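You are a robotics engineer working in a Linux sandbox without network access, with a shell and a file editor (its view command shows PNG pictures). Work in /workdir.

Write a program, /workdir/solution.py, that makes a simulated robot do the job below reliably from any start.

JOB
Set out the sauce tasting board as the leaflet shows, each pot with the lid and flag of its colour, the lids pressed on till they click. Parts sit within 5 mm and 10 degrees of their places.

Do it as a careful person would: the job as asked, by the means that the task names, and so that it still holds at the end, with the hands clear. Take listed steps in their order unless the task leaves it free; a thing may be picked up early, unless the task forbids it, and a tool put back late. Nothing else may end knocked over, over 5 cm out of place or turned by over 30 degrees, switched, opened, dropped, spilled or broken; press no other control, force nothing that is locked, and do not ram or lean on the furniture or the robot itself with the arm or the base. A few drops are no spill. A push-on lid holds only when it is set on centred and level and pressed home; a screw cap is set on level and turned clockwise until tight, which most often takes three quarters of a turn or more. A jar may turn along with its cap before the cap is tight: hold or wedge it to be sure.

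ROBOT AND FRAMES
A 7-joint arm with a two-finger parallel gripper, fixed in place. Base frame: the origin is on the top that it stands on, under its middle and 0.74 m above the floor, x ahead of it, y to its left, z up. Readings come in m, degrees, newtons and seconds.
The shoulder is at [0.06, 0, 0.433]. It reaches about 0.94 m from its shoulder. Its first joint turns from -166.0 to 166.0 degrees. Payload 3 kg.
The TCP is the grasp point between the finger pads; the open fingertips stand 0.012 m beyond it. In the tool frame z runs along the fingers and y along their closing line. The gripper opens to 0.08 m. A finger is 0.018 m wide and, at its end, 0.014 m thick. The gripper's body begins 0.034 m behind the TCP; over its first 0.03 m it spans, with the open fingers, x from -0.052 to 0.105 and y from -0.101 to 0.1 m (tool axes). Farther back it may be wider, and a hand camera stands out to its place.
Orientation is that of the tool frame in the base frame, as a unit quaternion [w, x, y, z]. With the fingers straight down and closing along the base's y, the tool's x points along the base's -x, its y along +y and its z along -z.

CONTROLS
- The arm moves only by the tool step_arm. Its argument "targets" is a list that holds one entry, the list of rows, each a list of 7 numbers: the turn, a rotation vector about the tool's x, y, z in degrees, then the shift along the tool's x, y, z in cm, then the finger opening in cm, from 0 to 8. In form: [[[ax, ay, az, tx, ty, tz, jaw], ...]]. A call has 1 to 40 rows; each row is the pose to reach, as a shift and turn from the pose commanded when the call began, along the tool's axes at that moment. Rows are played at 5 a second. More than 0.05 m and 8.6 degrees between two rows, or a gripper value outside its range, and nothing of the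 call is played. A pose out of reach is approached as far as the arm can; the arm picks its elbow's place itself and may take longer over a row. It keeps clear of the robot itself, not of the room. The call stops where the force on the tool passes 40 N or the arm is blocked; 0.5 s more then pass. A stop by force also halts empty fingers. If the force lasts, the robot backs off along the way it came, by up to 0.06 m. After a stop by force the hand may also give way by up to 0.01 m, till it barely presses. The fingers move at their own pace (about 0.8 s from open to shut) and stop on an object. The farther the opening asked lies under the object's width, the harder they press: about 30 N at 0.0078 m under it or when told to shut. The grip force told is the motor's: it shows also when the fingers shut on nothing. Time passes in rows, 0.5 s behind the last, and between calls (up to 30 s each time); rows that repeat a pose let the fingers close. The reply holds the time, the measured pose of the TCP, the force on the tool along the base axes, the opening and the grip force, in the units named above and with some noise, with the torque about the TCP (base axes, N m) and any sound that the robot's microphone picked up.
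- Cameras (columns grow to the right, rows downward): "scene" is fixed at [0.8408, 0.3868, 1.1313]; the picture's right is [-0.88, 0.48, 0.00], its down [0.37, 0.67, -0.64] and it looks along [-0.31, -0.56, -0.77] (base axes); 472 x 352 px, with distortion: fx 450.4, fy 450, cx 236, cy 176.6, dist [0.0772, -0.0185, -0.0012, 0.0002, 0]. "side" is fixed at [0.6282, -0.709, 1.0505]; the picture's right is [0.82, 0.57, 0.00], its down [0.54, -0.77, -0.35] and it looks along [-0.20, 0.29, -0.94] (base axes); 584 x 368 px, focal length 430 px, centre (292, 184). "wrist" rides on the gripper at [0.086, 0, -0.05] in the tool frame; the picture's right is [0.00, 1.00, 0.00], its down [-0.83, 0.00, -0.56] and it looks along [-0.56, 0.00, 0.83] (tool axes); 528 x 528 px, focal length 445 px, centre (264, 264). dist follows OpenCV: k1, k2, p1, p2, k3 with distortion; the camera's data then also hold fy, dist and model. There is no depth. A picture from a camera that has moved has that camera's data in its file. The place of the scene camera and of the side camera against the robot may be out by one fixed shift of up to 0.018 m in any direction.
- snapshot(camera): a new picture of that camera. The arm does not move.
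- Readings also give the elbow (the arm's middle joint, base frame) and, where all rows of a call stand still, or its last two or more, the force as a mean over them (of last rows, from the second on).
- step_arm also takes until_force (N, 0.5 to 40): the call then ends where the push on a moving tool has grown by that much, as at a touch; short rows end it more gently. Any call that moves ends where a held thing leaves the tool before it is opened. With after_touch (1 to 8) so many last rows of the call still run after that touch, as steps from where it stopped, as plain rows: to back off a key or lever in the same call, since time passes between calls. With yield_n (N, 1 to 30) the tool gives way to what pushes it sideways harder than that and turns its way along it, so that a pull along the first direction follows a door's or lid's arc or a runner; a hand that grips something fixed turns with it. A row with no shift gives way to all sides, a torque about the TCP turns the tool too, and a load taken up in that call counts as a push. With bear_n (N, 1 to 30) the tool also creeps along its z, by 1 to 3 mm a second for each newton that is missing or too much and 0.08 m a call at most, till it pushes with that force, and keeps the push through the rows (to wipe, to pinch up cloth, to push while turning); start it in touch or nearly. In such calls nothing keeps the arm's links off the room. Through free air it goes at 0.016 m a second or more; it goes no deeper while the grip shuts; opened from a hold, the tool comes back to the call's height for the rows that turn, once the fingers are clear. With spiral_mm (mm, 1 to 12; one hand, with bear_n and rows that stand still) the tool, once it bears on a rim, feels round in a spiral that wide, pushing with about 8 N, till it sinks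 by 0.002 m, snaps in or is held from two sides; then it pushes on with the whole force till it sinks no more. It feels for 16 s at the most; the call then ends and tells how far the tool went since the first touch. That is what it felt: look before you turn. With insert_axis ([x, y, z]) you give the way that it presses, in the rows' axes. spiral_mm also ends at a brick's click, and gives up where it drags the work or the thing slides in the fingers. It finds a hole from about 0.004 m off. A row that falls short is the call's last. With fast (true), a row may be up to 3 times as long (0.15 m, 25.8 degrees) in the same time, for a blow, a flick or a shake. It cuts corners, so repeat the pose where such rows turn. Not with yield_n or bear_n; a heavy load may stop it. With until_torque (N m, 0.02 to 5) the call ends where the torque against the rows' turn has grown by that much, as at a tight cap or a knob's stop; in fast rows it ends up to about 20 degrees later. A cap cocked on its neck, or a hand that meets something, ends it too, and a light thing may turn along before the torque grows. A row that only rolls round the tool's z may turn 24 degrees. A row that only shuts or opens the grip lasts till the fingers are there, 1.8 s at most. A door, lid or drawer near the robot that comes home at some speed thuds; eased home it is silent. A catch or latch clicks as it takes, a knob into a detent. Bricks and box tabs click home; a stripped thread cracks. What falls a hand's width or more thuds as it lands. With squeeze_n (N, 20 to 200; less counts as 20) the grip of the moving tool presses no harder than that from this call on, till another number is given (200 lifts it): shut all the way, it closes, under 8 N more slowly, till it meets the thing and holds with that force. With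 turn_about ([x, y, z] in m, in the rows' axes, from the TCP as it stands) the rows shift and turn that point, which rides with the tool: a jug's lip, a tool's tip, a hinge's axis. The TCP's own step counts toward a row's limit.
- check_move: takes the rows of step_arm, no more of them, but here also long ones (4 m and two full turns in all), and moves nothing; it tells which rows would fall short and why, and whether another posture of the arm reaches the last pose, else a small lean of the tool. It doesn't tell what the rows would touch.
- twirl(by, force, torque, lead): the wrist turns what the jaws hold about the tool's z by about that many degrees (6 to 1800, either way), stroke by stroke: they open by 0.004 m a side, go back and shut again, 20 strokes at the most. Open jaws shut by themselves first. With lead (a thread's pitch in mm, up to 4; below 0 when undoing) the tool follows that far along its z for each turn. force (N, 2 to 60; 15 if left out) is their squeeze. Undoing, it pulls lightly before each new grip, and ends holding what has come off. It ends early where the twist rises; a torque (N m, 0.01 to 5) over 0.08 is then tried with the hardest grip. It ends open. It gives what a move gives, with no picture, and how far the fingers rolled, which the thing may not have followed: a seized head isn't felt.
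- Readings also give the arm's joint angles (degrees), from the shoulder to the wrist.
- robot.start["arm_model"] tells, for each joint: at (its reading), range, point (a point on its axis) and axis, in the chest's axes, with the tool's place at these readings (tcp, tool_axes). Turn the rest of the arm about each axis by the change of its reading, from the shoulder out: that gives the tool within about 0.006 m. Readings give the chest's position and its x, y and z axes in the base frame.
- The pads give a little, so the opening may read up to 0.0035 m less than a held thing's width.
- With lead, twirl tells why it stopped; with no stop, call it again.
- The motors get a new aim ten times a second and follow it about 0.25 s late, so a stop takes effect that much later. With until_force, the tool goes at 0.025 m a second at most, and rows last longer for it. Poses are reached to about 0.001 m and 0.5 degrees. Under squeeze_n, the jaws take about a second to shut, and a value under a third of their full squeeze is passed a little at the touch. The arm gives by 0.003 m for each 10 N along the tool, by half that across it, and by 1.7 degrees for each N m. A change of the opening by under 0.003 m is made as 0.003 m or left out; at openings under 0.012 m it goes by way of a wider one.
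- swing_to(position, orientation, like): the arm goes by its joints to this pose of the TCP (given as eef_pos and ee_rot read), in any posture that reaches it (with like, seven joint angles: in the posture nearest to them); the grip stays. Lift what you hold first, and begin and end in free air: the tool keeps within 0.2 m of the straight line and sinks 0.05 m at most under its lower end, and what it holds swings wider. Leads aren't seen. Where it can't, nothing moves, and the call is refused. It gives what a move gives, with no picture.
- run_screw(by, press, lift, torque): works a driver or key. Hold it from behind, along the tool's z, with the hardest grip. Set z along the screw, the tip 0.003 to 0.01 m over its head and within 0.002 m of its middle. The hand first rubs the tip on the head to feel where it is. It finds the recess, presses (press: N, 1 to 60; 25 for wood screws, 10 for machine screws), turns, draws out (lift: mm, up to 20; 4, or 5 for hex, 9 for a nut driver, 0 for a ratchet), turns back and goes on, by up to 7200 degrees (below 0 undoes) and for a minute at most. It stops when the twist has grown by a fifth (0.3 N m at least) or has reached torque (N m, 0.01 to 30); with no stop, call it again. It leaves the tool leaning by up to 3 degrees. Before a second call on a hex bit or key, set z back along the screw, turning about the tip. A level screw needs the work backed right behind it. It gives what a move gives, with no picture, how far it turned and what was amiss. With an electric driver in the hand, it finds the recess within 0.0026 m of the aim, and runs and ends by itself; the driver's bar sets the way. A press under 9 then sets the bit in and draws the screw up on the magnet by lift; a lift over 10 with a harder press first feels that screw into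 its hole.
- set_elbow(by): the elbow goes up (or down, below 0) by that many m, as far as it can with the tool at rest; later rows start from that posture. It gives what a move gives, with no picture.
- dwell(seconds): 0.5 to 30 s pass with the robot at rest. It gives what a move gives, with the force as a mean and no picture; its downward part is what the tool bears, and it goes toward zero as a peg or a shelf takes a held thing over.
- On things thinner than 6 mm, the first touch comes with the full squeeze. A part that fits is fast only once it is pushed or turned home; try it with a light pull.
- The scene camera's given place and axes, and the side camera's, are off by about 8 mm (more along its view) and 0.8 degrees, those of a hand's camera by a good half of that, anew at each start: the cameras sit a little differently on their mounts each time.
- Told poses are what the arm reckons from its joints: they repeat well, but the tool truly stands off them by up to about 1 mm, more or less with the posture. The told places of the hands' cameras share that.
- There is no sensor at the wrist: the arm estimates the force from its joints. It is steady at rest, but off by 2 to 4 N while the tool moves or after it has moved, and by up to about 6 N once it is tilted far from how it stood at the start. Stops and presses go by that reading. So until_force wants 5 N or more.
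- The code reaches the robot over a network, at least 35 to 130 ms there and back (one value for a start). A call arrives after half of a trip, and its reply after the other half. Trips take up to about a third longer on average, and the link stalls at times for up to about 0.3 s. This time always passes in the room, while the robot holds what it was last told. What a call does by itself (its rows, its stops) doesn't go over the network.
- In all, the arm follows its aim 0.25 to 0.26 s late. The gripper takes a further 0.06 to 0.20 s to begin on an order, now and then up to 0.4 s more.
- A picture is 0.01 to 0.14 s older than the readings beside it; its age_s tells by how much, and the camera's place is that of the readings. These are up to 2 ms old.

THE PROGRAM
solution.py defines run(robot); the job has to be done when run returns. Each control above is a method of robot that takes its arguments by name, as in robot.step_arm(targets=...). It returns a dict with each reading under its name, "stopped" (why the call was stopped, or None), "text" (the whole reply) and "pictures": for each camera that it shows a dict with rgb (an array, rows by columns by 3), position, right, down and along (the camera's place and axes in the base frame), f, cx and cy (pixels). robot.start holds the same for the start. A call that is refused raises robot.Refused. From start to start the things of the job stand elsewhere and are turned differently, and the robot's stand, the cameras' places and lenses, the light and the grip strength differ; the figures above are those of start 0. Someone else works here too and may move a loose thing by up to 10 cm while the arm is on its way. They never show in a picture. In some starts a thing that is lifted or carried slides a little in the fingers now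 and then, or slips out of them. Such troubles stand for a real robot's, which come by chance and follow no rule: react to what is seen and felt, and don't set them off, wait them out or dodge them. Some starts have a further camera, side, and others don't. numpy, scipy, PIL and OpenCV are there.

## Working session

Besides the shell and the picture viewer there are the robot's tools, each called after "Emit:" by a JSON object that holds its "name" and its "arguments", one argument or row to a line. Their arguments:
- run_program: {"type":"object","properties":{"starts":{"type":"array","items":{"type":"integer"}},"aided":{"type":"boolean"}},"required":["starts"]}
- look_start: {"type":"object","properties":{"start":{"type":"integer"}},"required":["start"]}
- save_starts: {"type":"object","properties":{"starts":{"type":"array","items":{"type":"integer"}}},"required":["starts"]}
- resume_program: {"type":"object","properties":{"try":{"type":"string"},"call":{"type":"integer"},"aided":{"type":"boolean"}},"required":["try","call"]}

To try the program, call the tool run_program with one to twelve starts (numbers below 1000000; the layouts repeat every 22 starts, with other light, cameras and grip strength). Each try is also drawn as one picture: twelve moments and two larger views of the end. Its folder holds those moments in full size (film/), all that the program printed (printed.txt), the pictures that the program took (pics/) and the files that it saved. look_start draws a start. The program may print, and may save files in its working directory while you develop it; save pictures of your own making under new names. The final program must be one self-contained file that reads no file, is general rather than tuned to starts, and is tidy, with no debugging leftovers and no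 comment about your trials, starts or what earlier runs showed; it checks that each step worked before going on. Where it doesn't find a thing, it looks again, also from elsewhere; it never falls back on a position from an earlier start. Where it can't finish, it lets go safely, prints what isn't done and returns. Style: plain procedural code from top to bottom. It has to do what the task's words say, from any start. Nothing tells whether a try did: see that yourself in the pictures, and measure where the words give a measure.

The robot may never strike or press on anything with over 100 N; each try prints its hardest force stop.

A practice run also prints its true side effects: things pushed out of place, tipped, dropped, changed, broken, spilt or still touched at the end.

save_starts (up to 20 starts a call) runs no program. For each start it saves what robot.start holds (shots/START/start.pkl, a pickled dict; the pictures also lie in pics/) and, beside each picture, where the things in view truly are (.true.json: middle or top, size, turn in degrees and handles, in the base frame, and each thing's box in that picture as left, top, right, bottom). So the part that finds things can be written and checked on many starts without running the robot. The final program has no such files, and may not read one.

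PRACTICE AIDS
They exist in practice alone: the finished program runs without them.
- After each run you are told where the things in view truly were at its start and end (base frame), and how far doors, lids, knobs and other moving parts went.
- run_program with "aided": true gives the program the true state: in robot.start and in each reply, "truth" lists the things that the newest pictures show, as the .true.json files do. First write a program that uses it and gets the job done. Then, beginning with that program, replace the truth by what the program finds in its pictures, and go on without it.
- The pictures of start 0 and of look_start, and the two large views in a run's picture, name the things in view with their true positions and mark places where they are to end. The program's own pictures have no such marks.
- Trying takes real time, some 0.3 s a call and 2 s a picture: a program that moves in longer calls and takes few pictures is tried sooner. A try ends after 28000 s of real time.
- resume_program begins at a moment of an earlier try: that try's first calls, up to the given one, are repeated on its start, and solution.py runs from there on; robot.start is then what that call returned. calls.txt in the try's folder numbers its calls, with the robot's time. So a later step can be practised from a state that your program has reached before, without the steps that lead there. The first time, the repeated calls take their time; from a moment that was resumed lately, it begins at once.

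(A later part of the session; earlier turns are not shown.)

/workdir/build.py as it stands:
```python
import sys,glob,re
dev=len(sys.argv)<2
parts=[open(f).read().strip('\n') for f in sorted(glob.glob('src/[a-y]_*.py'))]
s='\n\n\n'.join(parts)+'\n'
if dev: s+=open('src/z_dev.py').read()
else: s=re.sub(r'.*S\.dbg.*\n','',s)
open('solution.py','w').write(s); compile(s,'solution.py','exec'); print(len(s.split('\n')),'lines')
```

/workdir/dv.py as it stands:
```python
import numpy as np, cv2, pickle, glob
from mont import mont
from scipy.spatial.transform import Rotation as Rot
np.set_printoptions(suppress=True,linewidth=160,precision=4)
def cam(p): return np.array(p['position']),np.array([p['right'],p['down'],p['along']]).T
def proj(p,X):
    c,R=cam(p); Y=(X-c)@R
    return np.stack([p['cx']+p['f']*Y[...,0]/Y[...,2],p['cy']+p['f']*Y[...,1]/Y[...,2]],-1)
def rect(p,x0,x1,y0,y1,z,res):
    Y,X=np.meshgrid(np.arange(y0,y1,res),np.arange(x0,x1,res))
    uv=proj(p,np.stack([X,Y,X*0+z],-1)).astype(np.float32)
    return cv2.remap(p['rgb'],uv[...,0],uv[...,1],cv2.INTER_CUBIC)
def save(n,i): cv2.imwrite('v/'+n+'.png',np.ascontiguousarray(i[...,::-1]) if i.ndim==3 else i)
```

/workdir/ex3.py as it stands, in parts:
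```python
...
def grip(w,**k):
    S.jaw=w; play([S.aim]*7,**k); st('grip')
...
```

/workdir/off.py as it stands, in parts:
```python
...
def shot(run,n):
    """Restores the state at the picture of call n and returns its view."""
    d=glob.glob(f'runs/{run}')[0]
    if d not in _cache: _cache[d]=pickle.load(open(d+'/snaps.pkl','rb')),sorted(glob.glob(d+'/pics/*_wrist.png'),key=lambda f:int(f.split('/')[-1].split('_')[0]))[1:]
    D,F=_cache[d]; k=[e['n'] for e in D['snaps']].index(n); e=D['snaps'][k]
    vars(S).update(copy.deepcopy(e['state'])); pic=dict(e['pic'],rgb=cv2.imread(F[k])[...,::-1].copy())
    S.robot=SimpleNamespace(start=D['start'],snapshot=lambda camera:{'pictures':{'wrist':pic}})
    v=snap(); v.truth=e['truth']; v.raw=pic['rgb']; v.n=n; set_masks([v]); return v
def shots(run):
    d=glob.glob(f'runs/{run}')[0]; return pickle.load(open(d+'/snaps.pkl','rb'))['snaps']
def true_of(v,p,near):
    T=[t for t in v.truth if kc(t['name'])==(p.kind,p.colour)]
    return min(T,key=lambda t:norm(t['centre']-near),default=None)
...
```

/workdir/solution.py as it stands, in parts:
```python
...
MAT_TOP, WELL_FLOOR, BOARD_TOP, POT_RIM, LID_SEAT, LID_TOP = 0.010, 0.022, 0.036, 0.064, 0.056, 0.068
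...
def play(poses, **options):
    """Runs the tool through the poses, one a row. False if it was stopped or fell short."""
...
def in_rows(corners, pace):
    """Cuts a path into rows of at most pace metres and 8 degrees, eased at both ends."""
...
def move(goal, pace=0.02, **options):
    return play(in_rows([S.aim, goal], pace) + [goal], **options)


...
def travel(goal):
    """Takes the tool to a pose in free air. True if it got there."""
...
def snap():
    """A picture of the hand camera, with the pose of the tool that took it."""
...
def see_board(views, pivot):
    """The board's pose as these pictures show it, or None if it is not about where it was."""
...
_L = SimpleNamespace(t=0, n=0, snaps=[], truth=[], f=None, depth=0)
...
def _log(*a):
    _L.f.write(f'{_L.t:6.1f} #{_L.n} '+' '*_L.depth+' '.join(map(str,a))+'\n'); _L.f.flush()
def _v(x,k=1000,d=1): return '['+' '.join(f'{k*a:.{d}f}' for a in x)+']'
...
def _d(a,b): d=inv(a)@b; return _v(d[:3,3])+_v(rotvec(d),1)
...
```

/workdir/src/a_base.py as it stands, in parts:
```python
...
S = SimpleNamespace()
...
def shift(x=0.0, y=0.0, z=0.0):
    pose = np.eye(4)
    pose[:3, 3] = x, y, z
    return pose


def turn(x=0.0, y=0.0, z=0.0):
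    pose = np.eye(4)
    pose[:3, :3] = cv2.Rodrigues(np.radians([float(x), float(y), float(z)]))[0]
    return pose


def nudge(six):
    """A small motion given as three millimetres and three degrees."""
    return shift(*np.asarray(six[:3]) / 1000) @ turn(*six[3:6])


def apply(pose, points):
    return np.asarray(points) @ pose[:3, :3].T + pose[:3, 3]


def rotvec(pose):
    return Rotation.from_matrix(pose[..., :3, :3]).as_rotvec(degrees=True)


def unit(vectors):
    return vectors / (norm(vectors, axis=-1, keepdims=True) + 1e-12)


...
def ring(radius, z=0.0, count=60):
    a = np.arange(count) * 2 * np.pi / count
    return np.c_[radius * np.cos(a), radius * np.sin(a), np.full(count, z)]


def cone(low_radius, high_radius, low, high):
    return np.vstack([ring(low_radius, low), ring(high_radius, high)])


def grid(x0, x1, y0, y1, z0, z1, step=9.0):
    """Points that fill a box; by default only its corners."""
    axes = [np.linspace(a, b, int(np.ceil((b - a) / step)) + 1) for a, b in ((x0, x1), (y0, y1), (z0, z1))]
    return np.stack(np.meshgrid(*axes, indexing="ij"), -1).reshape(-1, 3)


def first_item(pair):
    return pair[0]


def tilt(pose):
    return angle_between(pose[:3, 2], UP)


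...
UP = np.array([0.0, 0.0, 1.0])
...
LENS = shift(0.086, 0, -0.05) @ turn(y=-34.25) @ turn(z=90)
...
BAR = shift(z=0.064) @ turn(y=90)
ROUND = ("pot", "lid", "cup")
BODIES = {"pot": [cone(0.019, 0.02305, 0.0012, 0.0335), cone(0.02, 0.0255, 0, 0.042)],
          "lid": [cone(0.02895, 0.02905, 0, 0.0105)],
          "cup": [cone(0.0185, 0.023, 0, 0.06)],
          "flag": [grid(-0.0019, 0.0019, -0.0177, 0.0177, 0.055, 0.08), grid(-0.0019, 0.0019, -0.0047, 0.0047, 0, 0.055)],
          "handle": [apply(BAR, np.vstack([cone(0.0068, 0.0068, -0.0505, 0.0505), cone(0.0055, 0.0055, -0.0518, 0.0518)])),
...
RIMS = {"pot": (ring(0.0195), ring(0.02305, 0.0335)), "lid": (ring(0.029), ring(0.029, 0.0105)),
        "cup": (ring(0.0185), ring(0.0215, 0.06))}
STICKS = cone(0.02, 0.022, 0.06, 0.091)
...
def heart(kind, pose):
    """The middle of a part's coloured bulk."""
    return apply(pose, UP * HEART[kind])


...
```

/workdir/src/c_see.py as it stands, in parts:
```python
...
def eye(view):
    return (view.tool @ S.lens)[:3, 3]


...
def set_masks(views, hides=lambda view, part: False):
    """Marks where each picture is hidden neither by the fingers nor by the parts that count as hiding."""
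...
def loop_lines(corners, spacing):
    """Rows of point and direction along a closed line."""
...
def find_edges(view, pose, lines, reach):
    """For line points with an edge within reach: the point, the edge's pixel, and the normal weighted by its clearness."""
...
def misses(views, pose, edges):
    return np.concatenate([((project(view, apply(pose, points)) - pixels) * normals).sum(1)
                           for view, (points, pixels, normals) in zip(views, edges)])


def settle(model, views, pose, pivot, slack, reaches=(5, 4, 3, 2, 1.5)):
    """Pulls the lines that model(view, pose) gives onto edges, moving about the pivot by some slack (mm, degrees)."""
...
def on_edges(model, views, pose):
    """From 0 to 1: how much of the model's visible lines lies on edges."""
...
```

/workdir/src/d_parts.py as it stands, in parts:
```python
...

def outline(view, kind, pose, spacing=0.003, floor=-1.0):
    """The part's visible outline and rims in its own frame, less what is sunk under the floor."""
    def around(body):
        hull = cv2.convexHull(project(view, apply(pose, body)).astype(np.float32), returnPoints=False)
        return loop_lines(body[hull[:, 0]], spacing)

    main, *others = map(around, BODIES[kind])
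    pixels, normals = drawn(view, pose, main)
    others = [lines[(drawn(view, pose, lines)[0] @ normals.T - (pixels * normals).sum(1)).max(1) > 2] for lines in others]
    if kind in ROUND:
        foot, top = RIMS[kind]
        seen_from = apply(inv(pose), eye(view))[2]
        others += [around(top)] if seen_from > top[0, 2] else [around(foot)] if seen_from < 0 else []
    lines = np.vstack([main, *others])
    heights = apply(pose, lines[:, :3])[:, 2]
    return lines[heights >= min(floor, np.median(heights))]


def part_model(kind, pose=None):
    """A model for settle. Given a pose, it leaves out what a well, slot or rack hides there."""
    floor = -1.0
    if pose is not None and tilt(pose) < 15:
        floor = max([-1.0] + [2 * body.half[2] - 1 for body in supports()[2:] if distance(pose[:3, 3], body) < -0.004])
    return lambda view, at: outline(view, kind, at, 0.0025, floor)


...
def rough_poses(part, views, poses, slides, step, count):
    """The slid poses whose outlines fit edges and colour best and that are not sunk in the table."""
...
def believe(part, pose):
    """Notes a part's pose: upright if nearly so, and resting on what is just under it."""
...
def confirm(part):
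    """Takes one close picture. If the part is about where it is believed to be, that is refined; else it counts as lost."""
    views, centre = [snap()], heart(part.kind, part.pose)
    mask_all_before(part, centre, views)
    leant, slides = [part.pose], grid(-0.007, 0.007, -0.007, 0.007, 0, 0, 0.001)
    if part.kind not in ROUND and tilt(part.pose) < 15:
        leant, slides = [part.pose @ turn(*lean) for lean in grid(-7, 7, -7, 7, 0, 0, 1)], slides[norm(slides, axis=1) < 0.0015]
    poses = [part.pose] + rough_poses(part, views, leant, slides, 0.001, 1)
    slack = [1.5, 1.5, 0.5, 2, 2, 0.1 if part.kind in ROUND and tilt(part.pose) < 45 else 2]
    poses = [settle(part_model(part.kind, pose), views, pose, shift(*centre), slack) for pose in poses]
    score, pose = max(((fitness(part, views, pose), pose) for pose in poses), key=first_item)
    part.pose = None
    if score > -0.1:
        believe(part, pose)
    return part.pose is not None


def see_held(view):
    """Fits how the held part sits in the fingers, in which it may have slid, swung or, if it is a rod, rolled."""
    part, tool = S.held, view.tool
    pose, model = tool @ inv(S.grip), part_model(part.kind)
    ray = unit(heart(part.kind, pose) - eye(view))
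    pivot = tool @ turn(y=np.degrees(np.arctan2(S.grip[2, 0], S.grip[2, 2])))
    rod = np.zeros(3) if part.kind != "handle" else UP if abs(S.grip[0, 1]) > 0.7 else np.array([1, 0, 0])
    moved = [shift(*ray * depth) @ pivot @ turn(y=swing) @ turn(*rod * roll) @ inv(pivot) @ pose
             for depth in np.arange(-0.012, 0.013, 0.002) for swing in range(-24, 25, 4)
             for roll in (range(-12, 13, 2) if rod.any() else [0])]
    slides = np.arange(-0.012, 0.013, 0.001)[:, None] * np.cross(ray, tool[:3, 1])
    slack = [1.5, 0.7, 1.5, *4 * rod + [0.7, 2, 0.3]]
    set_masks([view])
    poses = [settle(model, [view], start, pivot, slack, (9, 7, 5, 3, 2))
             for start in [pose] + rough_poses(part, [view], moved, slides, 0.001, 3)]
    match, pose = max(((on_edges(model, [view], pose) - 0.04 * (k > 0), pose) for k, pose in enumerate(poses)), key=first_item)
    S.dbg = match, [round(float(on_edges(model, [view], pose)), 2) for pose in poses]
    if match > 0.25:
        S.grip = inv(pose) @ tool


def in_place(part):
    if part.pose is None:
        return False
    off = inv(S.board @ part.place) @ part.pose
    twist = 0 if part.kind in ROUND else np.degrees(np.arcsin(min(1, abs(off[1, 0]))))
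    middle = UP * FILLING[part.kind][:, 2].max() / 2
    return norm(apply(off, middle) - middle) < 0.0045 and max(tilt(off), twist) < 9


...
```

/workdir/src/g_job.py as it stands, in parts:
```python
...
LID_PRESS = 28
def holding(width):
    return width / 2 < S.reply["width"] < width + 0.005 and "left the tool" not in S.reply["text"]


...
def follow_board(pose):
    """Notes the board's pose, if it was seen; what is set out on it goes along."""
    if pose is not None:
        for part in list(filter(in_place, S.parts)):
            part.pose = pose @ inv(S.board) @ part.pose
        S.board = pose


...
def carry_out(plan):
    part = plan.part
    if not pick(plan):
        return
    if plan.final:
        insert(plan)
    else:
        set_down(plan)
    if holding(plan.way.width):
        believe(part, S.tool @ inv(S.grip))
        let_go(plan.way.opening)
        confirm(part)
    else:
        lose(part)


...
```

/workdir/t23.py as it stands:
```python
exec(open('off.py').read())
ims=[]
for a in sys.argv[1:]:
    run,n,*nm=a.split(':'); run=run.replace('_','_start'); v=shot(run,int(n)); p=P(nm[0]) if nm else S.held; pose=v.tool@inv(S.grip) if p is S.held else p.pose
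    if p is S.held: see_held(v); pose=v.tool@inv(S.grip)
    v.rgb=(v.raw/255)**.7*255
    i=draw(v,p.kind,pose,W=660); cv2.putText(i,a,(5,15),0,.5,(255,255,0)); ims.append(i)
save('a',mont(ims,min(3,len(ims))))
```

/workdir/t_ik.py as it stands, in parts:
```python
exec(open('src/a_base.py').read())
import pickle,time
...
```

```bash
cd /workdir && cp -r src src_013
cat > t25.py <<'E'
# fit profile rings of round parts from held pictures: joint pose + ring radii
exec(open('off.py').read())
kind=sys.argv[1]; items=[]
for d in sorted(glob.glob('runs/013*')):
    prev=None
    for e in shots(d[5:]):
        h=e['state']['held']
        if h and h.kind==kind and not prev['state']['held'] and abs(e['state']['grip'][2,0])<.45: 
            v=shot(d[5:],e['n']); v.tool0=v.tool.copy(); pose=v.tool@inv(S.grip); t=true_of(v,h,pose[:3,3]); v.tool=v.tool@S.lens@inv(LENS)
            if t and t['tilt']<2: items.append((v,shift(*t['centre']-apply(pose,UP*{'cup':.0452,'pot':.021}[kind]))@pose))
        prev=e
S.lens=LENS; print(len(items))
R0={'cup':[(18.5,0),(23,60),(21,60)],'pot':[(20,0),(25.5,42),(24.3,42),(19,1.2),(23.05,33.5)]}[kind]
def rings(v,pose,R):
    c=apply(inv(pose),eye(v)); o=[]
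    for r,z in R:
        L=loop_lines(ring(r/1e3,z/1e3),.001); o.append(L[unit(L[:,:2])@unit(c[:2])>(.55 if z<5 else 0.1)])
    return o
R=np.array(R0,float)
for it in range(3):
    out=[]; PP=[]
    for v,pose in items:
        p=settle(lambda v,p:np.vstack(rings(v,p,R)),[v],pose,v.tool0,[1,1,1,1,1,.1],(4,3,2,1.5)); row=[]; PP.append(np.r_[(apply(p,UP*.03)-apply(pose,UP*.03))@v.tool0[:3,:3]*1e3,tilt(p)])
        for L,(r,z) in zip(rings(v,p,R),R):
            pts,px,nr=find_edges(v,p,L,2); m0=misses([v],p,[(pts,px,nr)]); m1=misses([v],p,[(pts*[1+.1/r,1+.1/r,1],px,nr)]); row.append(np.median(-m0/(m1-m0)*.1))
        out.append(row)
    print(R[:,0],np.median(out,0),np.std(out,0),np.mean(PP,0),np.std(PP,0)); R[:,0]+=np.median(out,0)
E
python3 t25.py cup; python3 t25.py pot
```

```text
14
[18.5 23.  21. ] [ 0.02  0.03 -0.03] [0.02 0.04 0.03] [-0.32  0.06 -0.26  0.76] [0.34 0.63 0.3  0.49]
[18.52 23.03 20.97] [ 0.01  0.01 -0.  ] [0.02 0.05 0.02] [-0.37  0.06 -0.21  0.77] [0.33 0.63 0.29 0.51]
[18.53 23.04 20.97] [ 0.02  0.   -0.  ] [0.03 0.04 0.02] [-0.38  0.07 -0.21  0.76] [0.34 0.63 0.29 0.5 ]
30
[20.   25.5  24.3  19.   23.05] [ 0.08  0.02 -0.01 -0.15  0.01] [0.13 0.14 0.21 0.14 0.11] [-0.17  0.07 -0.34  0.68] [0.48 0.34 0.34 0.41]
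[20.08 25.52 24.29 18.85 23.06] [ 0.02  0.01  0.01 -0.04  0.02] [0.08 0.15 0.21 0.06 0.1 ] [-0.16  0.1  -0.35  0.7 ] [0.51 0.36 0.35 0.39]
[20.1  25.54 24.31 18.81 23.08] [-0.    0.02  0.01 -0.02  0.01] [0.07 0.16 0.22 0.05 0.1 ] [-0.17  0.1  -0.32  0.68] [0.51 0.36 0.35 0.38]
```

```bash
cd /workdir && python3 - <<'E'
import re
p='src/a_base.py'; s=open(p).read()
s=s.replace('''cone(0.019, 0.02305, 0.0012, 0.0335), cone(0.02, 0.0255, 0, 0.042)''','''cone(0.0188, 0.02305, 0.0012, 0.0335), cone(0.02, 0.0255, 0, 0.042)''')
s=s.replace('''"flag": [grid(-0.0019, 0.0019, -0.0177, 0.0177, 0.055, 0.08), grid(-0.0019, 0.0019, -0.0047, 0.0047, 0, 0.055)],''',
'''"flag": [slab(0.00195, 0.0178, 0.0562, 0.0798), np.vstack([slab(0.002, 0.005, 0.0018, 0.056), slab(0.001, 0.0038, 0, 0)])],''')
s=s.replace('ring(0.0215, 0.06)','ring(0.021, 0.06)')
s=s.replace('''def first_item''','''def slab(half_x, half_y, low, high):
    return grid(-half_x, half_x, -half_y, half_y, low, high)


def first_item''')
open(p,'w').write(s)
p='src/d_parts.py'; s=open(p).read()
s=s.replace('''def outline(view''','''def rim_lines(radius, z, outward, upward):
    lines = loop_lines(ring(radius, z), 0.0025)
    return np.c_[lines, outward * lines[:, :2] / radius, np.full(len(lines), upward)]


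# Rims and corners that show only from close by: rows of point, direction and the side that they are seen from.
DETAILS = {"pot": np.vstack([rim_lines(0.0255, 0.042, 0, 1), rim_lines(0.0243, 0.042, 0, 1)]),
           "lid": np.zeros((0, 9)),
           "cup": np.vstack([rim_lines(0.023, 0.06, 1, 0), rim_lines(0.021, 0.06, 1, 0)]),
           "flag": np.array([[x, side * y, z, 1, 0, 0, 0, side * out, up] for x in np.linspace(-0.001, 0.001, 6) for side in (1, -1)
                             for y, z, out, up in ((0.0044, 0.0009, 1, -0.25), (0.0044, 0.0009, 1, -0.3), (0.0178, 0.0562, 1, 0),
                                                   (0.0178, 0.0798, 1, 0), (0.0178, 0.0798, 0, 1))]),
           "handle": np.vstack([rim_lines(0.006, 0.0515 * end, 0, end) for end in (1, -1)]) @ np.kron(np.eye(3), BAR[:3, :3].T)
           + 0.064 * np.eye(9)[2]}


def outline(view''')
s=s.replace('''    if kind in ROUND:
        foot, top = RIMS[kind]
        seen_from = apply(inv(pose), eye(view))[2]
        others += [around(top)] if seen_from > top[0, 2] else [around(foot)] if seen_from < 0 else []
''','''    seen_from, details = apply(inv(pose), eye(view)), DETAILS[kind]
    if kind in ROUND:
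        foot, top = RIMS[kind]
        others += [around(top)] if seen_from[2] > top[0, 2] else [around(foot)] if seen_from[2] < 0 else []
    if norm(seen_from) < 0.25:
        others.append(details[((seen_from - details[:, :3]) * details[:, 6:]).sum(1) > 0, :6])
''')
i=s.index('def see_held'); j=s.index('def in_place')
s=s[:i]+'''def see_held(view):
    """Fits how the held part sits in the fingers, in which it may have slid, swung or, if it is a rod, rolled."""
    part, tool = S.held, view.tool
    pose, model = tool @ inv(S.grip), part_model(part.kind)
    ray = unit(heart(part.kind, pose) - eye(view))
    pivot = tool @ turn(y=np.degrees(np.arctan2(S.grip[2, 0], S.grip[2, 2])))
    rod = np.zeros(3) if part.kind != "handle" else UP if abs(S.grip[0, 1]) > 0.7 else np.array([1, 0, 0])
    slides = apply(np.c_[np.cross(ray, tool[:3, 1]), tool[:3, 1], np.zeros((3, 2))], grid(-0.012, 0.012, -0.001, 0.001, 0, 0, 0.001))
    starts = [pose]
    set_masks([view])
    for swings in ([0], range(-24, 25, 3)):
        moved = [shift(*ray * depth) @ pivot @ turn(y=swing) @ turn(*rod * roll) @ inv(pivot) @ pose
                 for depth in np.arange(-0.009, 0.01, 0.0015) for swing in swings
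                 for roll in (range(-12, 13, 2) if rod.any() and abs(swing) < 7 else [0])]
        starts += rough_poses(part, [view], moved, slides, 0.001, 2)
    slack, fits = [1.5, 0.7, 1.5, *3 * rod + [0.7, 1.5, 0.3]], []
    for start in starts:
        fitted = settle(model, [view], start, pivot, slack)
        change, match = inv(tool) @ fitted @ S.grip, on_edges(model, [view], fitted)
        fits.append((match - 4 * norm(change[:3, 3]) - 0.006 * norm(rotvec(change)), fitted))
    match, pose = max(fits, key=first_item)
    S.dbg = match, [round(float(a), 2) for a, _ in fits]
    if match > 0.3:
        S.grip = inv(pose) @ tool


'''+s[j:]
open(p,'w').write(s)
E
cat > t26.py <<'E'
# see_held test: t26.py RUNGLOB KINDS [perturb]
exec(open('off.py').read())
MID={'pot':.021,'lid':.006,'cup':.0452,'flag':.04,'handle':.0355}
rng=np.random.default_rng(0); pert=len(sys.argv)>3
for kind in sys.argv[2].split(','):
  R=[]; t0=time.time()
  for d in sorted(glob.glob('runs/'+sys.argv[1])):
    prev=None
    for e in shots(d[5:]):
        h=e['state']['held']
        if h and h.kind==kind and not prev['state']['held']:
            v=shot(d[5:],e['n']); t=true_of(v,h,v.tool[:3,3]); q=np.zeros(6)
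            if pert: q=rng.uniform(-1,1,6)*[5,0,5,0,8*(rng.random()<.5),0]; S.grip=S.grip@nudge(q)
            if t:
                see_held(v); pose=v.tool@inv(S.grip); err=(apply(pose,UP*MID[kind])-t['centre'])@v.tool[:3,:3]*1000; R.append([*err,tilt(pose)-t['tilt'],S.dbg[0]])
                if norm(err)>2 or abs(R[-1][3])>3: print(' ',d[5:].replace('start','')+':%d'%e['n'],h.colour,err.round(1),round(tilt(pose)),t['tilt'],S.dbg[1],q[[0,2,4]].round() if pert else '')
        prev=e
  R=np.array(R); print(kind,len(R),'median',np.median(R,0),'mad',1.48*np.median(abs(R-np.median(R,0)),0),f'{(time.time()-t0)/len(R):.1f}s')
E
python3 t26.py '013*' pot,lid,cup > v/o1 & python3 t26.py '013*' flag,handle; wait; cat v/o1
```

```text
  013_0:284 green [-2.1 -0.4  3.1] 1 0 [0.65, 0.65, 0.66, 0.61, 0.62] 
  013_1:550 red [-1.9 -0.8 -0.1] 1 0 [0.67, 0.56, 0.56, 0.64, 0.39] 
  013_1:580 green [-3.3 -0.8  1.7] 2 0 [0.63, 0.63, 0.63, 0.67, 0.62] 
  013_2:190 yellow [-3.1  0.8  2.5] 2 1 [0.64, 0.63, 0.64, 0.65, 0.61] 
  013_2:256 green [-2.7  0.3  1.3] 1 0 [0.4, 0.66, 0.66, 0.66, 0.66] 
  013_3:175 yellow [-5.1  0.6  3.9] 2 0 [0.61, 0.61, 0.62, 0.65, 0.63] 
  013_4:213 red [-1.8  0.2  1. ] 1 0 [0.65, 0.65, 0.64, 0.11, 0.29] 
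  013_4:248 green [-3.6 -0.5 -0.4] 0 6 [0.54, 0.41, 0.52, 0.27, 0.07] 
  013_5:293 yellow [  0.6   0.8 -10.9] 0 7 [0.38, 0.27, 0.31, 0.37, 0.37] 
  013_8:265 orange [17.5 -0.4 -4.5] 3 31 [0.34, 0.49, 0.44, 0.49, 0.49] 
flag 36 median [-0.68  0.09  0.04  0.5   0.65] mad [1.02 0.67 0.81 0.52 0.03] 0.3s
  013_0:333 black [ 0.  -1.  -1.7] 1 0 [0.49, 0.3, 0.32, 0.3, 0.32] 
  013_2:344 black [-0.4 -3.4 -1.4] 1 7 [0.7, 0.63, 0.64, 0.41, 0.43] 
  013_5:412 black [-4.3  0.8 -1.4] 6 0 [0.36, 0.39, 0.47, 0.41, 0.54] 
handle 15 median [ 0.33 -0.08 -1.12  0.54  0.66] mad [0.44 1.01 0.42 0.87 0.06] 0.9s
  013_5:103 red [ 0.2 -1.  -1.8] 1 2 [0.75, 0.75, 0.75, 0.32, 0.73] 
pot 34 median [-0.21  0.04 -0.73  0.5   0.67] mad [0.61 0.44 0.47 0.38 0.06] 0.4s
  013_1:499 yellow [-0.8 -0.8 -1.7] 1 0 [0.78, 0.78, 0.78, 0.78, 0.78] 
lid 42 median [-0.29 -0.26 -1.09  0.61  0.77] mad [0.37 0.63 0.64 0.41 0.02] 0.3s
  013_3:240 green [-1.6  1.3  1.3] 1 0 [0.43, 0.44, 0.61, 0.61, 0.61] 
  013_4:263 green [-1.9  0.8  1.2] 1 0 [0.42, 0.51, 0.52, 0.51, 0.52] 
  013_4:292 orange [3.9 0.9 2.3] 21 2 [0.08, 0.38, 0.21, 0.34, 0.38] 
  013_5:378 green [-2.  -0.5  0.7] 1 1 [0.51, 0.5, 0.5, 0.5, 0.51] 
cup 15 median [-0.48  0.12 -0.1   0.36  0.6 ] mad [0.66 0.97 1.   0.49 0.12] 0.3s
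```

```bash
cd /workdir && python3 t23.py 013_3:175 013_2:190 013_1:580 013_0:284 013_4:248 013_2:256; python3 - <<'E'
import cv2,numpy as np
i=cv2.imread('/workdir/v/a.png'); t=[i[r*660:(r+1)*660,c*660+230:c*660+430] for r in (0,1) for c in (0,1,2)]
cv2.imwrite('/workdir/v/a.png',cv2.resize(np.hstack(t),None,fx=1.5,fy=1.5))
E
```

```text
(no output)
```

View /workdir/v/a.png

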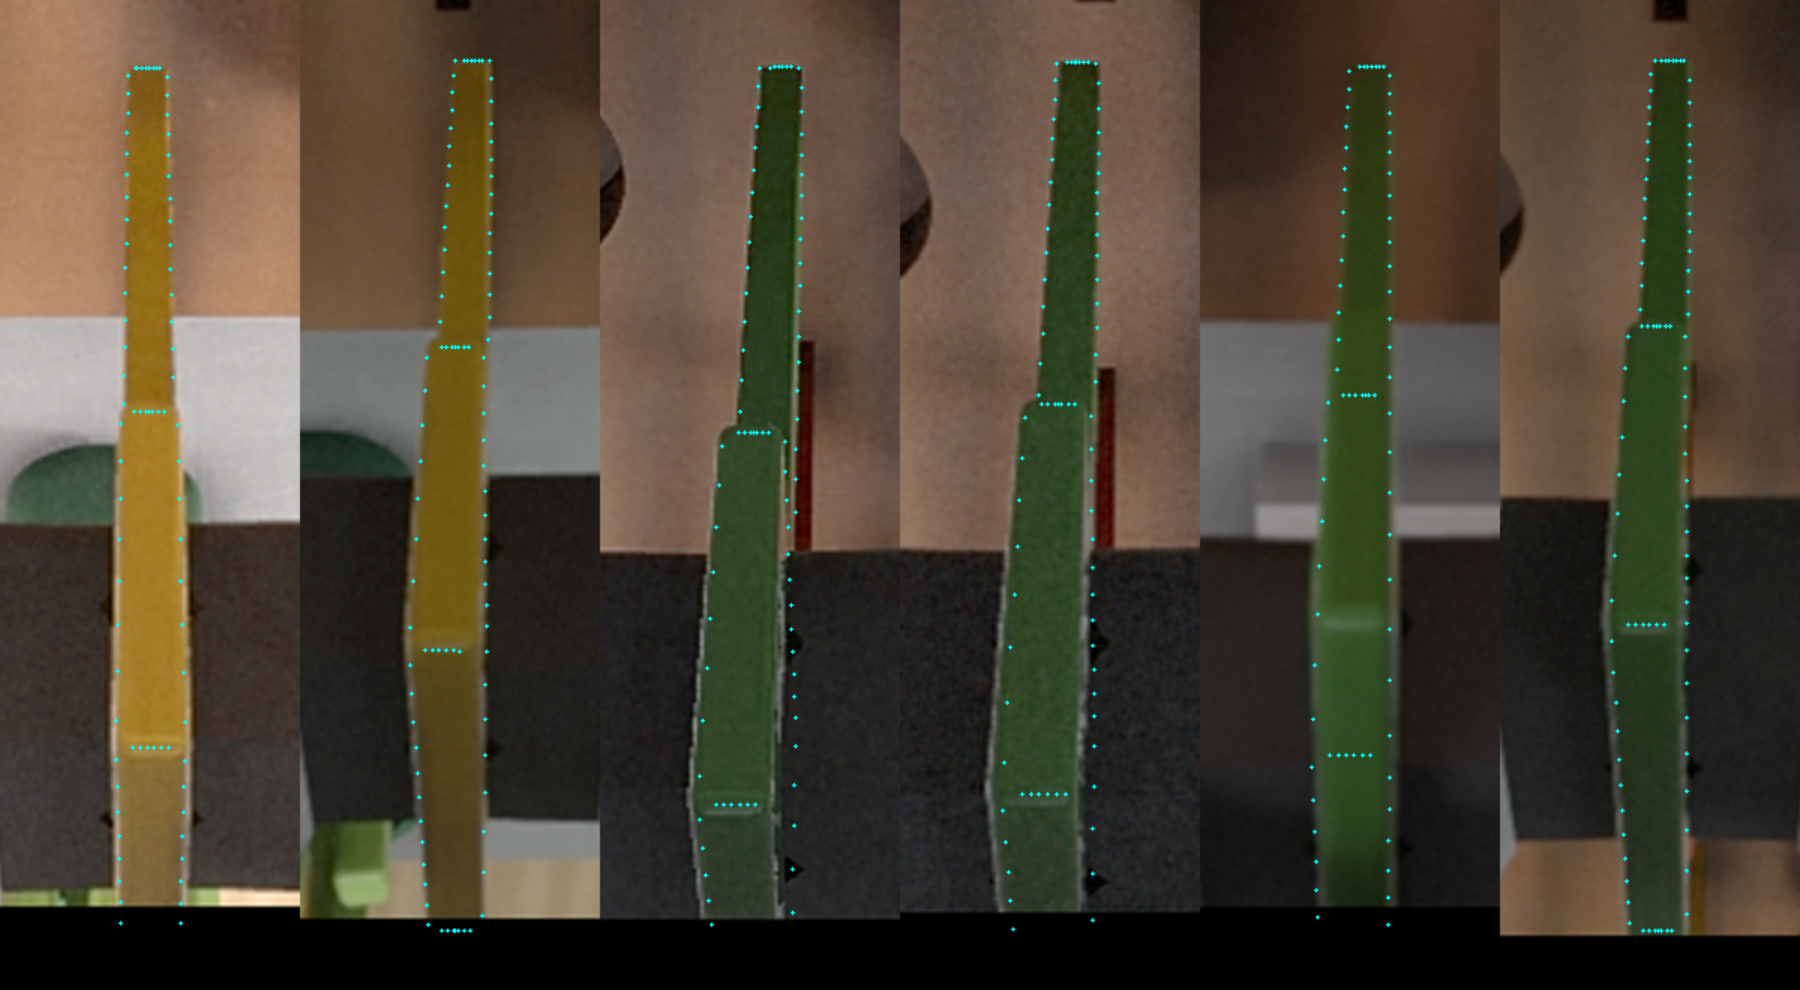

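```bash
cd /workdir && python3 - <<'E'
p='src/d_parts.py'; s=open(p).read()
s=s.replace('''    if match > 0.3:
        S.grip = inv(pose) @ tool
''','''    if match > 0.3:
        S.grip = inv(fitted) @ tool
        if part.kind == "flag" and abs(S.grip[0, 1]) > 0.7 and tilt(pose) < 20:
            correct_height(pose[2, 3] - fitted[2, 3])


def correct_height(rise):
    """Moves the held part's believed foot up along the line of sight, the one way that a picture hardly tells."""
    pose = S.tool @ inv(S.grip)
    sight = unit((S.tool @ S.lens)[:3, 3] - pose[:3, 3])
    S.grip = inv(shift(*(sight / sight[2] if sight[2] > 0.5 else UP) * rise) @ pose) @ S.tool
''').replace("match, pose = max(fits, key=first_item)\n    S.dbg = match","match, fitted = max(fits, key=first_item)\n    S.dbg = match")
s=s.replace('if part.kind not in ROUND and tilt(part.pose) < 15:','if part.kind == "handle" and tilt(part.pose) < 15:')
s=s.replace('grid(-7, 7, -7, 7, 0, 0, 1)]','grid(-7, 7, 0, 0, 0, 0, 1)]')
s=s.replace('slack = [1.5, 1.5, 0.5, 2, 2, 0.1 if part.kind in ROUND and tilt(part.pose) < 45 else 2]','slack = [1.5, 1.5, 0.3, 0.5, 0.5, 0.1 if part.kind in ROUND and tilt(part.pose) < 45 else 2]')
open(p,'w').write(s)
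p='src/g_job.py'; s=open(p).read()
s=s.replace('''        believe(part, S.tool @ inv(S.grip))
''','''        believe(part, plan.target)
''')
open(p,'w').write(s)
E
cat > ex_spiral.py <<'E'

_rng=np.random.default_rng(int(time.time()*1e3)%100000)
def insert(plan):
    part, place = plan.part, inv(S.board) @ plan.target
    depth = POT_RIM - LID_SEAT if part.kind == "lid" else BOARD_TOP - WELL_FLOOR
    over=lambda h: shift(z=depth + h) @ S.board @ place @ S.grip
    sunk=lambda: over(0)[2,3]-S.tool[2,3]
    def look():
        view = snap(); see_held(view); follow_board(see_board([view], S.board @ part.place))
    def off(): return _v(((S.tool@inv(S.grip))[:3,3]-(S.board@place)[:3,3])[:2]@S.tool[:2,:2])
    if not travel(over(0.03)): return
    look()
    mags=([2.2] if part.kind=='lid' else [3.5] if part.kind=='pot' else [1,1.7,2.5])
    for k,mag in enumerate(mags+[0,0,0,1,1,1]):
        move(over(0.007), 0.01)
        if not holding(plan.way.width): return
        g,b=S.grip,S.board; look(); _log('EXP   moved',_d(np.eye(4),inv(S.grip)@g),'board',_d(b@place,S.board@place))
        a=_rng.uniform(0,6.28); aside=shift(mag*np.cos(a)/1000,mag*np.sin(a)/1000); S.clicked=False
        play(in_rows([S.aim, aside @ over(0.004), aside @ over(-depth - 0.005)], 0.002), until_force=6)
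        _log('EXP',part.kind,'mag',mag,off(),f'sunk {sunk()*1e3:.1f}')
        if sunk()<.0025 and mag:
            t=_L.t; play([S.aim]*3,bear_n=10,spiral_mm=5); S.aim=S.tool
            _log('EXP   spiral',off(),f'sunk {sunk()*1e3:.1f} {_L.t-t:.0f}s',S.reply['stopped'])
        if sunk()>.0025 and (k>=len(mags) or part.kind=='lid'):
            move(shift(z=-0.02) @ S.aim, 0.002, until_force=LID_PRESS if part.kind=='lid' else 12)
            _log('EXP   home',f'{sunk()*1e3:.1f}',S.clicked); part.pressed = S.clicked
            if sunk()>depth-.003: return
E
python3 build.py && cat ex_spiral.py >> solution.py
```

```text
1331 lines
```

Emit:
{"name": "run_program", "arguments": {
  "starts": [6,15,17,18,19,21],
  "aided": true
}}

```text
start 6: the program ran to its end; ended at 882 s after 465 calls; force stops 0; side effects: none; picture: runs/014_start6/film.png
truly, at the start (base frame, m): maple sauce pot middle [0.508, -0.691, 0.026], turned -39.0 degrees; yellow flag middle [0.44, -0.326, 0.05], turned 90.0 degrees; ginger sauce pot middle [0.152, -0.672, 0.026], turned -3.0 degrees; orange flag middle [0.44, -0.462, 0.05], turned 90.0 degrees; chilli sauce pot middle [0.504, -0.509, 0.027], turned 64.0 degrees; red flag middle [0.44, -0.258, 0.05], turned 90.0 degrees; herb sauce pot middle [0.405, -0.586, 0.031], turned -100.0 degrees; green flag middle [0.44, -0.394, 0.05], turned 90.0 degrees; celery cup middle [0.197, -0.582, 0.055], turned -175.0 degrees; carrot cup middle [0.284, -0.735, 0.055], turned -69.0 degrees; board handle middle [0.238, -0.12, 0.046], turned 90.0 degrees; board handle middle [0.238, -0.04, 0.046], turned 90.0 degrees; yellow pot lid middle [0.349, -0.131, 0.016], turned 176.0 degrees; orange pot lid middle [0.504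, -0.357, 0.013], turned -54.0 degrees; red pot lid middle [0.359, -0.046, 0.016], turned 178.0 degrees; green pot lid middle [0.477, -0.029, 0.016], turned -128.0 degrees
truly, at the end (base frame, m): maple sauce pot middle [0.317, -0.466, 0.043], turned 98.0 degrees; yellow flag middle [0.269, -0.466, 0.062], turned -89.0 degrees; ginger sauce pot middle [0.316, -0.392, 0.043], turned -28.0 degrees; orange flag middle [0.268, -0.394, 0.062], turned 91.0 degrees; chilli sauce pot middle [0.314, -0.322, 0.043], turned 25.0 degrees; red flag middle [0.268, -0.322, 0.062], turned -89.0 degrees; herb sauce pot middle [0.313, -0.25, 0.043], turned -124.0 degrees; green flag middle [0.266, -0.25, 0.062], turned 91.0 degrees; celery cup middle [0.226, -0.431, 0.067], turned -126.0 degrees; carrot cup middle [0.223, -0.287, 0.067], turned -29.0 degrees; board handle middle [0.269, -0.202, 0.058], turned 91.0 degrees; board handle middle [0.276, -0.514, 0.058], turned 91.0 degrees; yellow pot lid middle [0.317, -0.466, 0.062], turned 14.0 degrees; orange pot lid middle [0.316, -0.392, 0.062], turned 116.0 degrees; red pot lid middle [0.314, -0.322, 0.062], turned 85.0 degrees; green pot lid middle [0.313, -0.25, 0.062], turned -137.0 degrees
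The board is set out.

start 15: the program ran to its end; ended at 1196 s after 575 calls; force stops 0; side effects: none; picture: runs/014_start15/film.png
truly, at the start (base frame, m): maple sauce pot middle [0.453, -0.725, 0.031], turned 48.0 degrees; yellow flag middle [0.44, -0.326, 0.05], turned 90.0 degrees; ginger sauce pot middle [0.33, -0.69, 0.031], turned 124.0 degrees; orange flag middle [0.44, -0.462, 0.05], turned 90.0 degrees; chilli sauce pot middle [0.468, -0.526, 0.031], turned 94.0 degrees; red flag middle [0.44, -0.258, 0.05], turned 90.0 degrees; herb sauce pot middle [0.387, -0.6, 0.031], turned -138.0 degrees; green flag middle [0.44, -0.394, 0.05], turned 90.0 degrees; celery cup middle [0.254, -0.616, 0.055], turned -92.0 degrees; carrot cup middle [0.23, -0.723, 0.055], turned -173.0 degrees; board handle middle [0.238, -0.12, 0.046], turned 90.0 degrees; board handle middle [0.238, -0.04, 0.046], turned 90.0 degrees; yellow pot lid middle [0.355, -0.123, 0.016], turned 90.0 degrees; orange pot lid middle [0.445, -0.123, 0.016], turned 90.0 degrees; red pot lid middle [0.368, -0.009, 0.016], turned 120.0 degrees; green pot lid middle [0.488, -0.036, 0.016], turned -20.0 degrees
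truly, at the end (base frame, m): maple sauce pot middle [0.316, -0.458, 0.043], turned -110.0 degrees; yellow flag middle [0.265, -0.461, 0.062], turned -88.0 degrees; ginger sauce pot middle [0.314, -0.387, 0.043], turned -101.0 degrees; orange flag middle [0.267, -0.389, 0.062], turned 92.0 degrees; chilli sauce pot middle [0.311, -0.314, 0.043], turned 61.0 degrees; red flag middle [0.263, -0.316, 0.062], turned -88.0 degrees; herb sauce pot middle [0.309, -0.243, 0.043], turned -104.0 degrees; green flag middle [0.259, -0.247, 0.062], turned 92.0 degrees; celery cup middle [0.225, -0.425, 0.067], turned -25.0 degrees; carrot cup middle [0.22, -0.281, 0.067], turned -132.0 degrees; board handle middle [0.265, -0.197, 0.058], turned 92.0 degrees; board handle middle [0.276, -0.522, 0.04], turned 87.0 degrees; yellow pot lid middle [0.316, -0.458, 0.062], turned -146.0 degrees; orange pot lid middle [0.314, -0.387, 0.062], turned 14.0 degrees; red pot lid middle [0.311, -0.314, 0.062], turned 96.0 degrees; green pot lid middle [0.309, -0.243, 0.062], turned -83.0 degrees
Not done: black handle

start 17: the program ran to its end; ended at 963 s after 475 calls; force stops 0; side effects: none; picture: runs/014_start17/film.png
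truly, at the start (base frame, m): maple sauce pot middle [0.393, -0.685, 0.031], turned -87.0 degrees; yellow flag middle [0.49, -0.326, 0.05], turned 90.0 degrees; ginger sauce pot middle [0.451, -0.529, 0.031], turned 98.0 degrees; orange flag middle [0.49, -0.462, 0.05], turned 90.0 degrees; chilli sauce pot middle [0.558, -0.367, 0.026], turned -16.0 degrees; red flag middle [0.49, -0.258, 0.05], turned 90.0 degrees; herb sauce pot middle [0.279, -0.693, 0.031], turned -99.0 degrees; green flag middle [0.49, -0.394, 0.05], turned 90.0 degrees; celery cup middle [0.29, -0.597, 0.055], turned 90.0 degrees; carrot cup middle [0.525, -0.585, 0.055], turned 120.0 degrees; board handle middle [0.288, -0.12, 0.046], turned 90.0 degrees; board handle middle [0.288, -0.04, 0.046], turned 90.0 degrees; yellow pot lid middle [0.386, -0.112, 0.016], turned 177.0 degrees; orange pot lid middle [0.534, -0.177, 0.016], turned -56.0 degrees; red pot lid middle [0.411, 0.031, 0.013], turned 116.0 degrees; green pot lid middle [0.518, 0.012, 0.014], turned -156.0 degrees
truly, at the end (base frame, m): maple sauce pot middle [0.365, -0.468, 0.043], turned -83.0 degrees; yellow flag middle [0.315, -0.469, 0.062], turned -90.0 degrees; ginger sauce pot middle [0.365, -0.397, 0.043], turned 62.0 degrees; orange flag middle [0.318, -0.396, 0.062], turned 90.0 degrees; chilli sauce pot middle [0.365, -0.325, 0.043], turned 145.0 degrees; red flag middle [0.318, -0.324, 0.062], turned -90.0 degrees; herb sauce pot middle [0.366, -0.253, 0.043], turned 68.0 degrees; green flag middle [0.32, -0.252, 0.062], turned 90.0 degrees; celery cup middle [0.275, -0.432, 0.067], turned 113.0 degrees; carrot cup middle [0.276, -0.289, 0.067], turned 123.0 degrees; board handle middle [0.324, -0.204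, 0.058], turned 90.0 degrees; board handle middle [0.322, -0.516, 0.058], turned 90.0 degrees; yellow pot lid middle [0.365, -0.468, 0.062], turned 124.0 degrees; orange pot lid middle [0.365, -0.397, 0.062], turned -112.0 degrees; red pot lid middle [0.365, -0.325, 0.062], turned -16.0 degrees; green pot lid middle [0.366, -0.253, 0.062], turned -179.0 degrees
The board is set out.

start 18: the program ran to its end; ended at 1343 s after 686 calls; force stops 1, the hardest at 40 N; side effects: none; picture: runs/014_start18/film.png
truly, at the start (base frame, m): maple sauce pot middle [0.41, -0.004, 0.031], turned -137.0 degrees; yellow flag middle [0.39, 0.324, 0.05], turned 90.0 degrees; ginger sauce pot middle [0.236, -0.063, 0.031], turned 74.0 degrees; orange flag middle [0.39, 0.188, 0.05], turned 90.0 degrees; chilli sauce pot middle [0.456, 0.158, 0.026], turned -63.0 degrees; red flag middle [0.39, 0.392, 0.05], turned 90.0 degrees; herb sauce pot middle [0.472, 0.258, 0.022], turned -88.0 degrees; green flag middle [0.39, 0.256, 0.05], turned 90.0 degrees; celery cup middle [0.215, 0.022, 0.055], turned -166.0 degrees; carrot cup middle [0.349, 0.174, 0.055], turned -6.0 degrees; board handle middle [0.188, 0.53, 0.046], turned 90.0 degrees; board handle middle [0.188, 0.61, 0.046], turned 90.0 degrees; yellow pot lid middle [0.32, 0.556, 0.016], turned 1.0 degrees; orange pot lid middle [0.447, 0.438, 0.014], turned 10.0 degrees; red pot lid middle [0.246, 0.682, 0.013], turned 156.0 degrees; green pot lid middle [0.366, 0.678, 0.014], turned 63.0 degrees
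truly, at the end (base frame, m): maple sauce pot middle [0.264, 0.184, 0.05], turned -21.0 degrees; yellow flag middle [0.216, 0.182, 0.062], turned 90.0 degrees; ginger sauce pot middle [0.265, 0.254, 0.043], turned -178.0 degrees; orange flag middle [0.217, 0.253, 0.062], turned 90.0 degrees; chilli sauce pot middle [0.265, 0.326, 0.043], turned -145.0 degrees; red flag middle [0.215, 0.326, 0.062], turned 90.0 degrees; herb sauce pot middle [0.264, 0.397, 0.043], turned 147.0 degrees; green flag middle [0.214, 0.395, 0.062], turned 91.0 degrees; celery cup middle [0.176, 0.217, 0.067], turned -155.0 degrees; carrot cup middle [0.175, 0.361, 0.067], turned -72.0 degrees; board handle middle [0.211, 0.524, 0.029], turned -77.0 degrees; board handle middle [0.224, 0.134, 0.058], turned -90.0 degrees; yellow pot lid middle [0.254, 0.196, 0.062], turned -169.0 degrees; orange pot lid middle [0.265, 0.254, 0.062], turned -73.0 degrees; red pot lid middle [0.265, 0.326, 0.062], turned -17.0 degrees; green pot lid middle [0.264, 0.397, 0.062], turned 57.0 degrees
Not done: yellow pot, yellow lid, black handle

start 19: the program ran to its end; ended at 1155 s after 552 calls; force stops 0; side effects: none; picture: runs/014_start19/film.png
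truly, at the start (base frame, m): maple sauce pot middle [0.482, -0.691, 0.031], turned 156.0 degrees; yellow flag middle [0.44, -0.326, 0.05], turned 90.0 degrees; ginger sauce pot middle [0.482, -0.46, 0.031], turned 0.0 degrees; orange flag middle [0.44, -0.462, 0.05], turned 90.0 degrees; chilli sauce pot middle [0.295, -0.574, 0.031], turned 8.0 degrees; red flag middle [0.44, -0.258, 0.05], turned 90.0 degrees; herb sauce pot middle [0.337, -0.649, 0.031], turned 6.0 degrees; green flag middle [0.44, -0.394, 0.05], turned 90.0 degrees; celery cup middle [0.178, -0.665, 0.055], turned -158.0 degrees; carrot cup middle [0.317, -0.738, 0.055], turned -42.0 degrees; board handle middle [0.238, -0.12, 0.046], turned 90.0 degrees; board handle middle [0.238, -0.04, 0.046], turned 90.0 degrees; yellow pot lid middle [0.355, -0.123, 0.016], turned 90.0 degrees; orange pot lid middle [0.483, -0.153, 0.016], turned -71.0 degrees; red pot lid middle [0.503, 0.033, 0.011], turned 106.0 degrees; green pot lid middle [0.453, -0.068, 0.016], turned 14.0 degrees
truly, at the end (base frame, m): maple sauce pot middle [0.322, -0.467, 0.043], turned 155.0 degrees; yellow flag middle [0.277, -0.466, 0.062], turned -88.0 degrees; ginger sauce pot middle [0.321, -0.396, 0.043], turned -17.0 degrees; orange flag middle [0.275, -0.397, 0.062], turned 92.0 degrees; chilli sauce pot middle [0.319, -0.324, 0.043], turned 72.0 degrees; red flag middle [0.271, -0.325, 0.062], turned -88.0 degrees; herb sauce pot middle [0.317, -0.252, 0.043], turned 73.0 degrees; green flag middle [0.267, -0.253, 0.062], turned 92.0 degrees; celery cup middle [0.231, -0.434, 0.067], turned -123.0 degrees; carrot cup middle [0.228, -0.29, 0.067], turned -34.0 degrees; board handle middle [0.283, -0.516, 0.058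], turned -88.0 degrees; board handle middle [0.274, -0.205, 0.058], turned 92.0 degrees; yellow pot lid middle [0.322, -0.467, 0.062], turned -150.0 degrees; orange pot lid middle [0.321, -0.396, 0.062], turned -130.0 degrees; red pot lid middle [0.319, -0.324, 0.062], turned 22.0 degrees; green pot lid middle [0.317, -0.252, 0.062], turned 27.0 degrees
The board is set out.

start 21: the program ran to its end; ended at 2858 s after 1348 calls; force stops 0; side effects: fl pot2 on the floor; picture: runs/014_start21/film.png
truly, at the start (base frame, m): maple sauce pot middle [0.433, -0.736, 0.031], turned 60.0 degrees; yellow flag middle [0.49, -0.376, 0.05], turned 90.0 degrees; ginger sauce pot middle [0.315, -0.736, 0.031], turned -11.0 degrees; orange flag middle [0.49, -0.512, 0.05], turned 90.0 degrees; chilli sauce pot middle [0.578, -0.415, 0.022], turned 94.0 degrees; red flag middle [0.49, -0.308, 0.05], turned 90.0 degrees; herb sauce pot middle [0.285, -0.631, 0.031], turned 33.0 degrees; green flag middle [0.49, -0.444, 0.05], turned 90.0 degrees; celery cup middle [0.164, -0.755, 0.021], turned -100.0 degrees; carrot cup middle [0.472, -0.59, 0.055], turned 85.0 degrees; board handle middle [0.288, -0.17, 0.046], turned 90.0 degrees; board handle middle [0.288, -0.09, 0.046], turned 90.0 degrees; yellow pot lid middle [0.551, -0.25, 0.013], turned 87.0 degrees; orange pot lid middle [0.55, -0.144, 0.013], turned 95.0 degrees; red pot lid middle [0.423, -0.187, 0.016], turned -90.0 degrees; green pot lid middle [0.485, -0.037, 0.016], turned -14.0 degrees
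truly, at the end (base frame, m): maple sauce pot middle [0.365, -0.518, 0.043], turned 93.0 degrees; yellow flag middle [0.318, -0.518, 0.062], turned -90.0 degrees; ginger sauce pot middle [0.364, -0.445, 0.043], turned 16.0 degrees; orange flag middle [0.314, -0.446, 0.062], turned 90.0 degrees; chilli sauce pot middle [0.586, -0.38, -0.719], turned 110.0 degrees; red flag middle [0.316, -0.374, 0.062], turned -90.0 degrees; herb sauce pot middle [0.364, -0.303, 0.043], turned 70.0 degrees; green flag middle [0.314, -0.302, 0.062], turned 90.0 degrees; celery cup middle [0.263, -0.499, 0.057], turned 128.0 degrees; carrot cup middle [0.273, -0.338, 0.067], turned 84.0 degrees; board handle middle [0.327, -0.25, 0.041], turned 109.0 degrees; board handle middle [0.307, -0.606, 0.029], turned -88.0 degrees; yellow pot lid middle [0.365, -0.518, 0.062], turned 33.0 degrees; orange pot lid middle [0.364, -0.445, 0.062], turned 53.0 degrees; red pot lid middle [0.366, -0.375, 0.042], turned -157.0 degrees; green pot lid middle [0.364, -0.303, 0.062], turned -56.0 degrees
Not done: red pot, red lid, green cup, black handle, black handle
```

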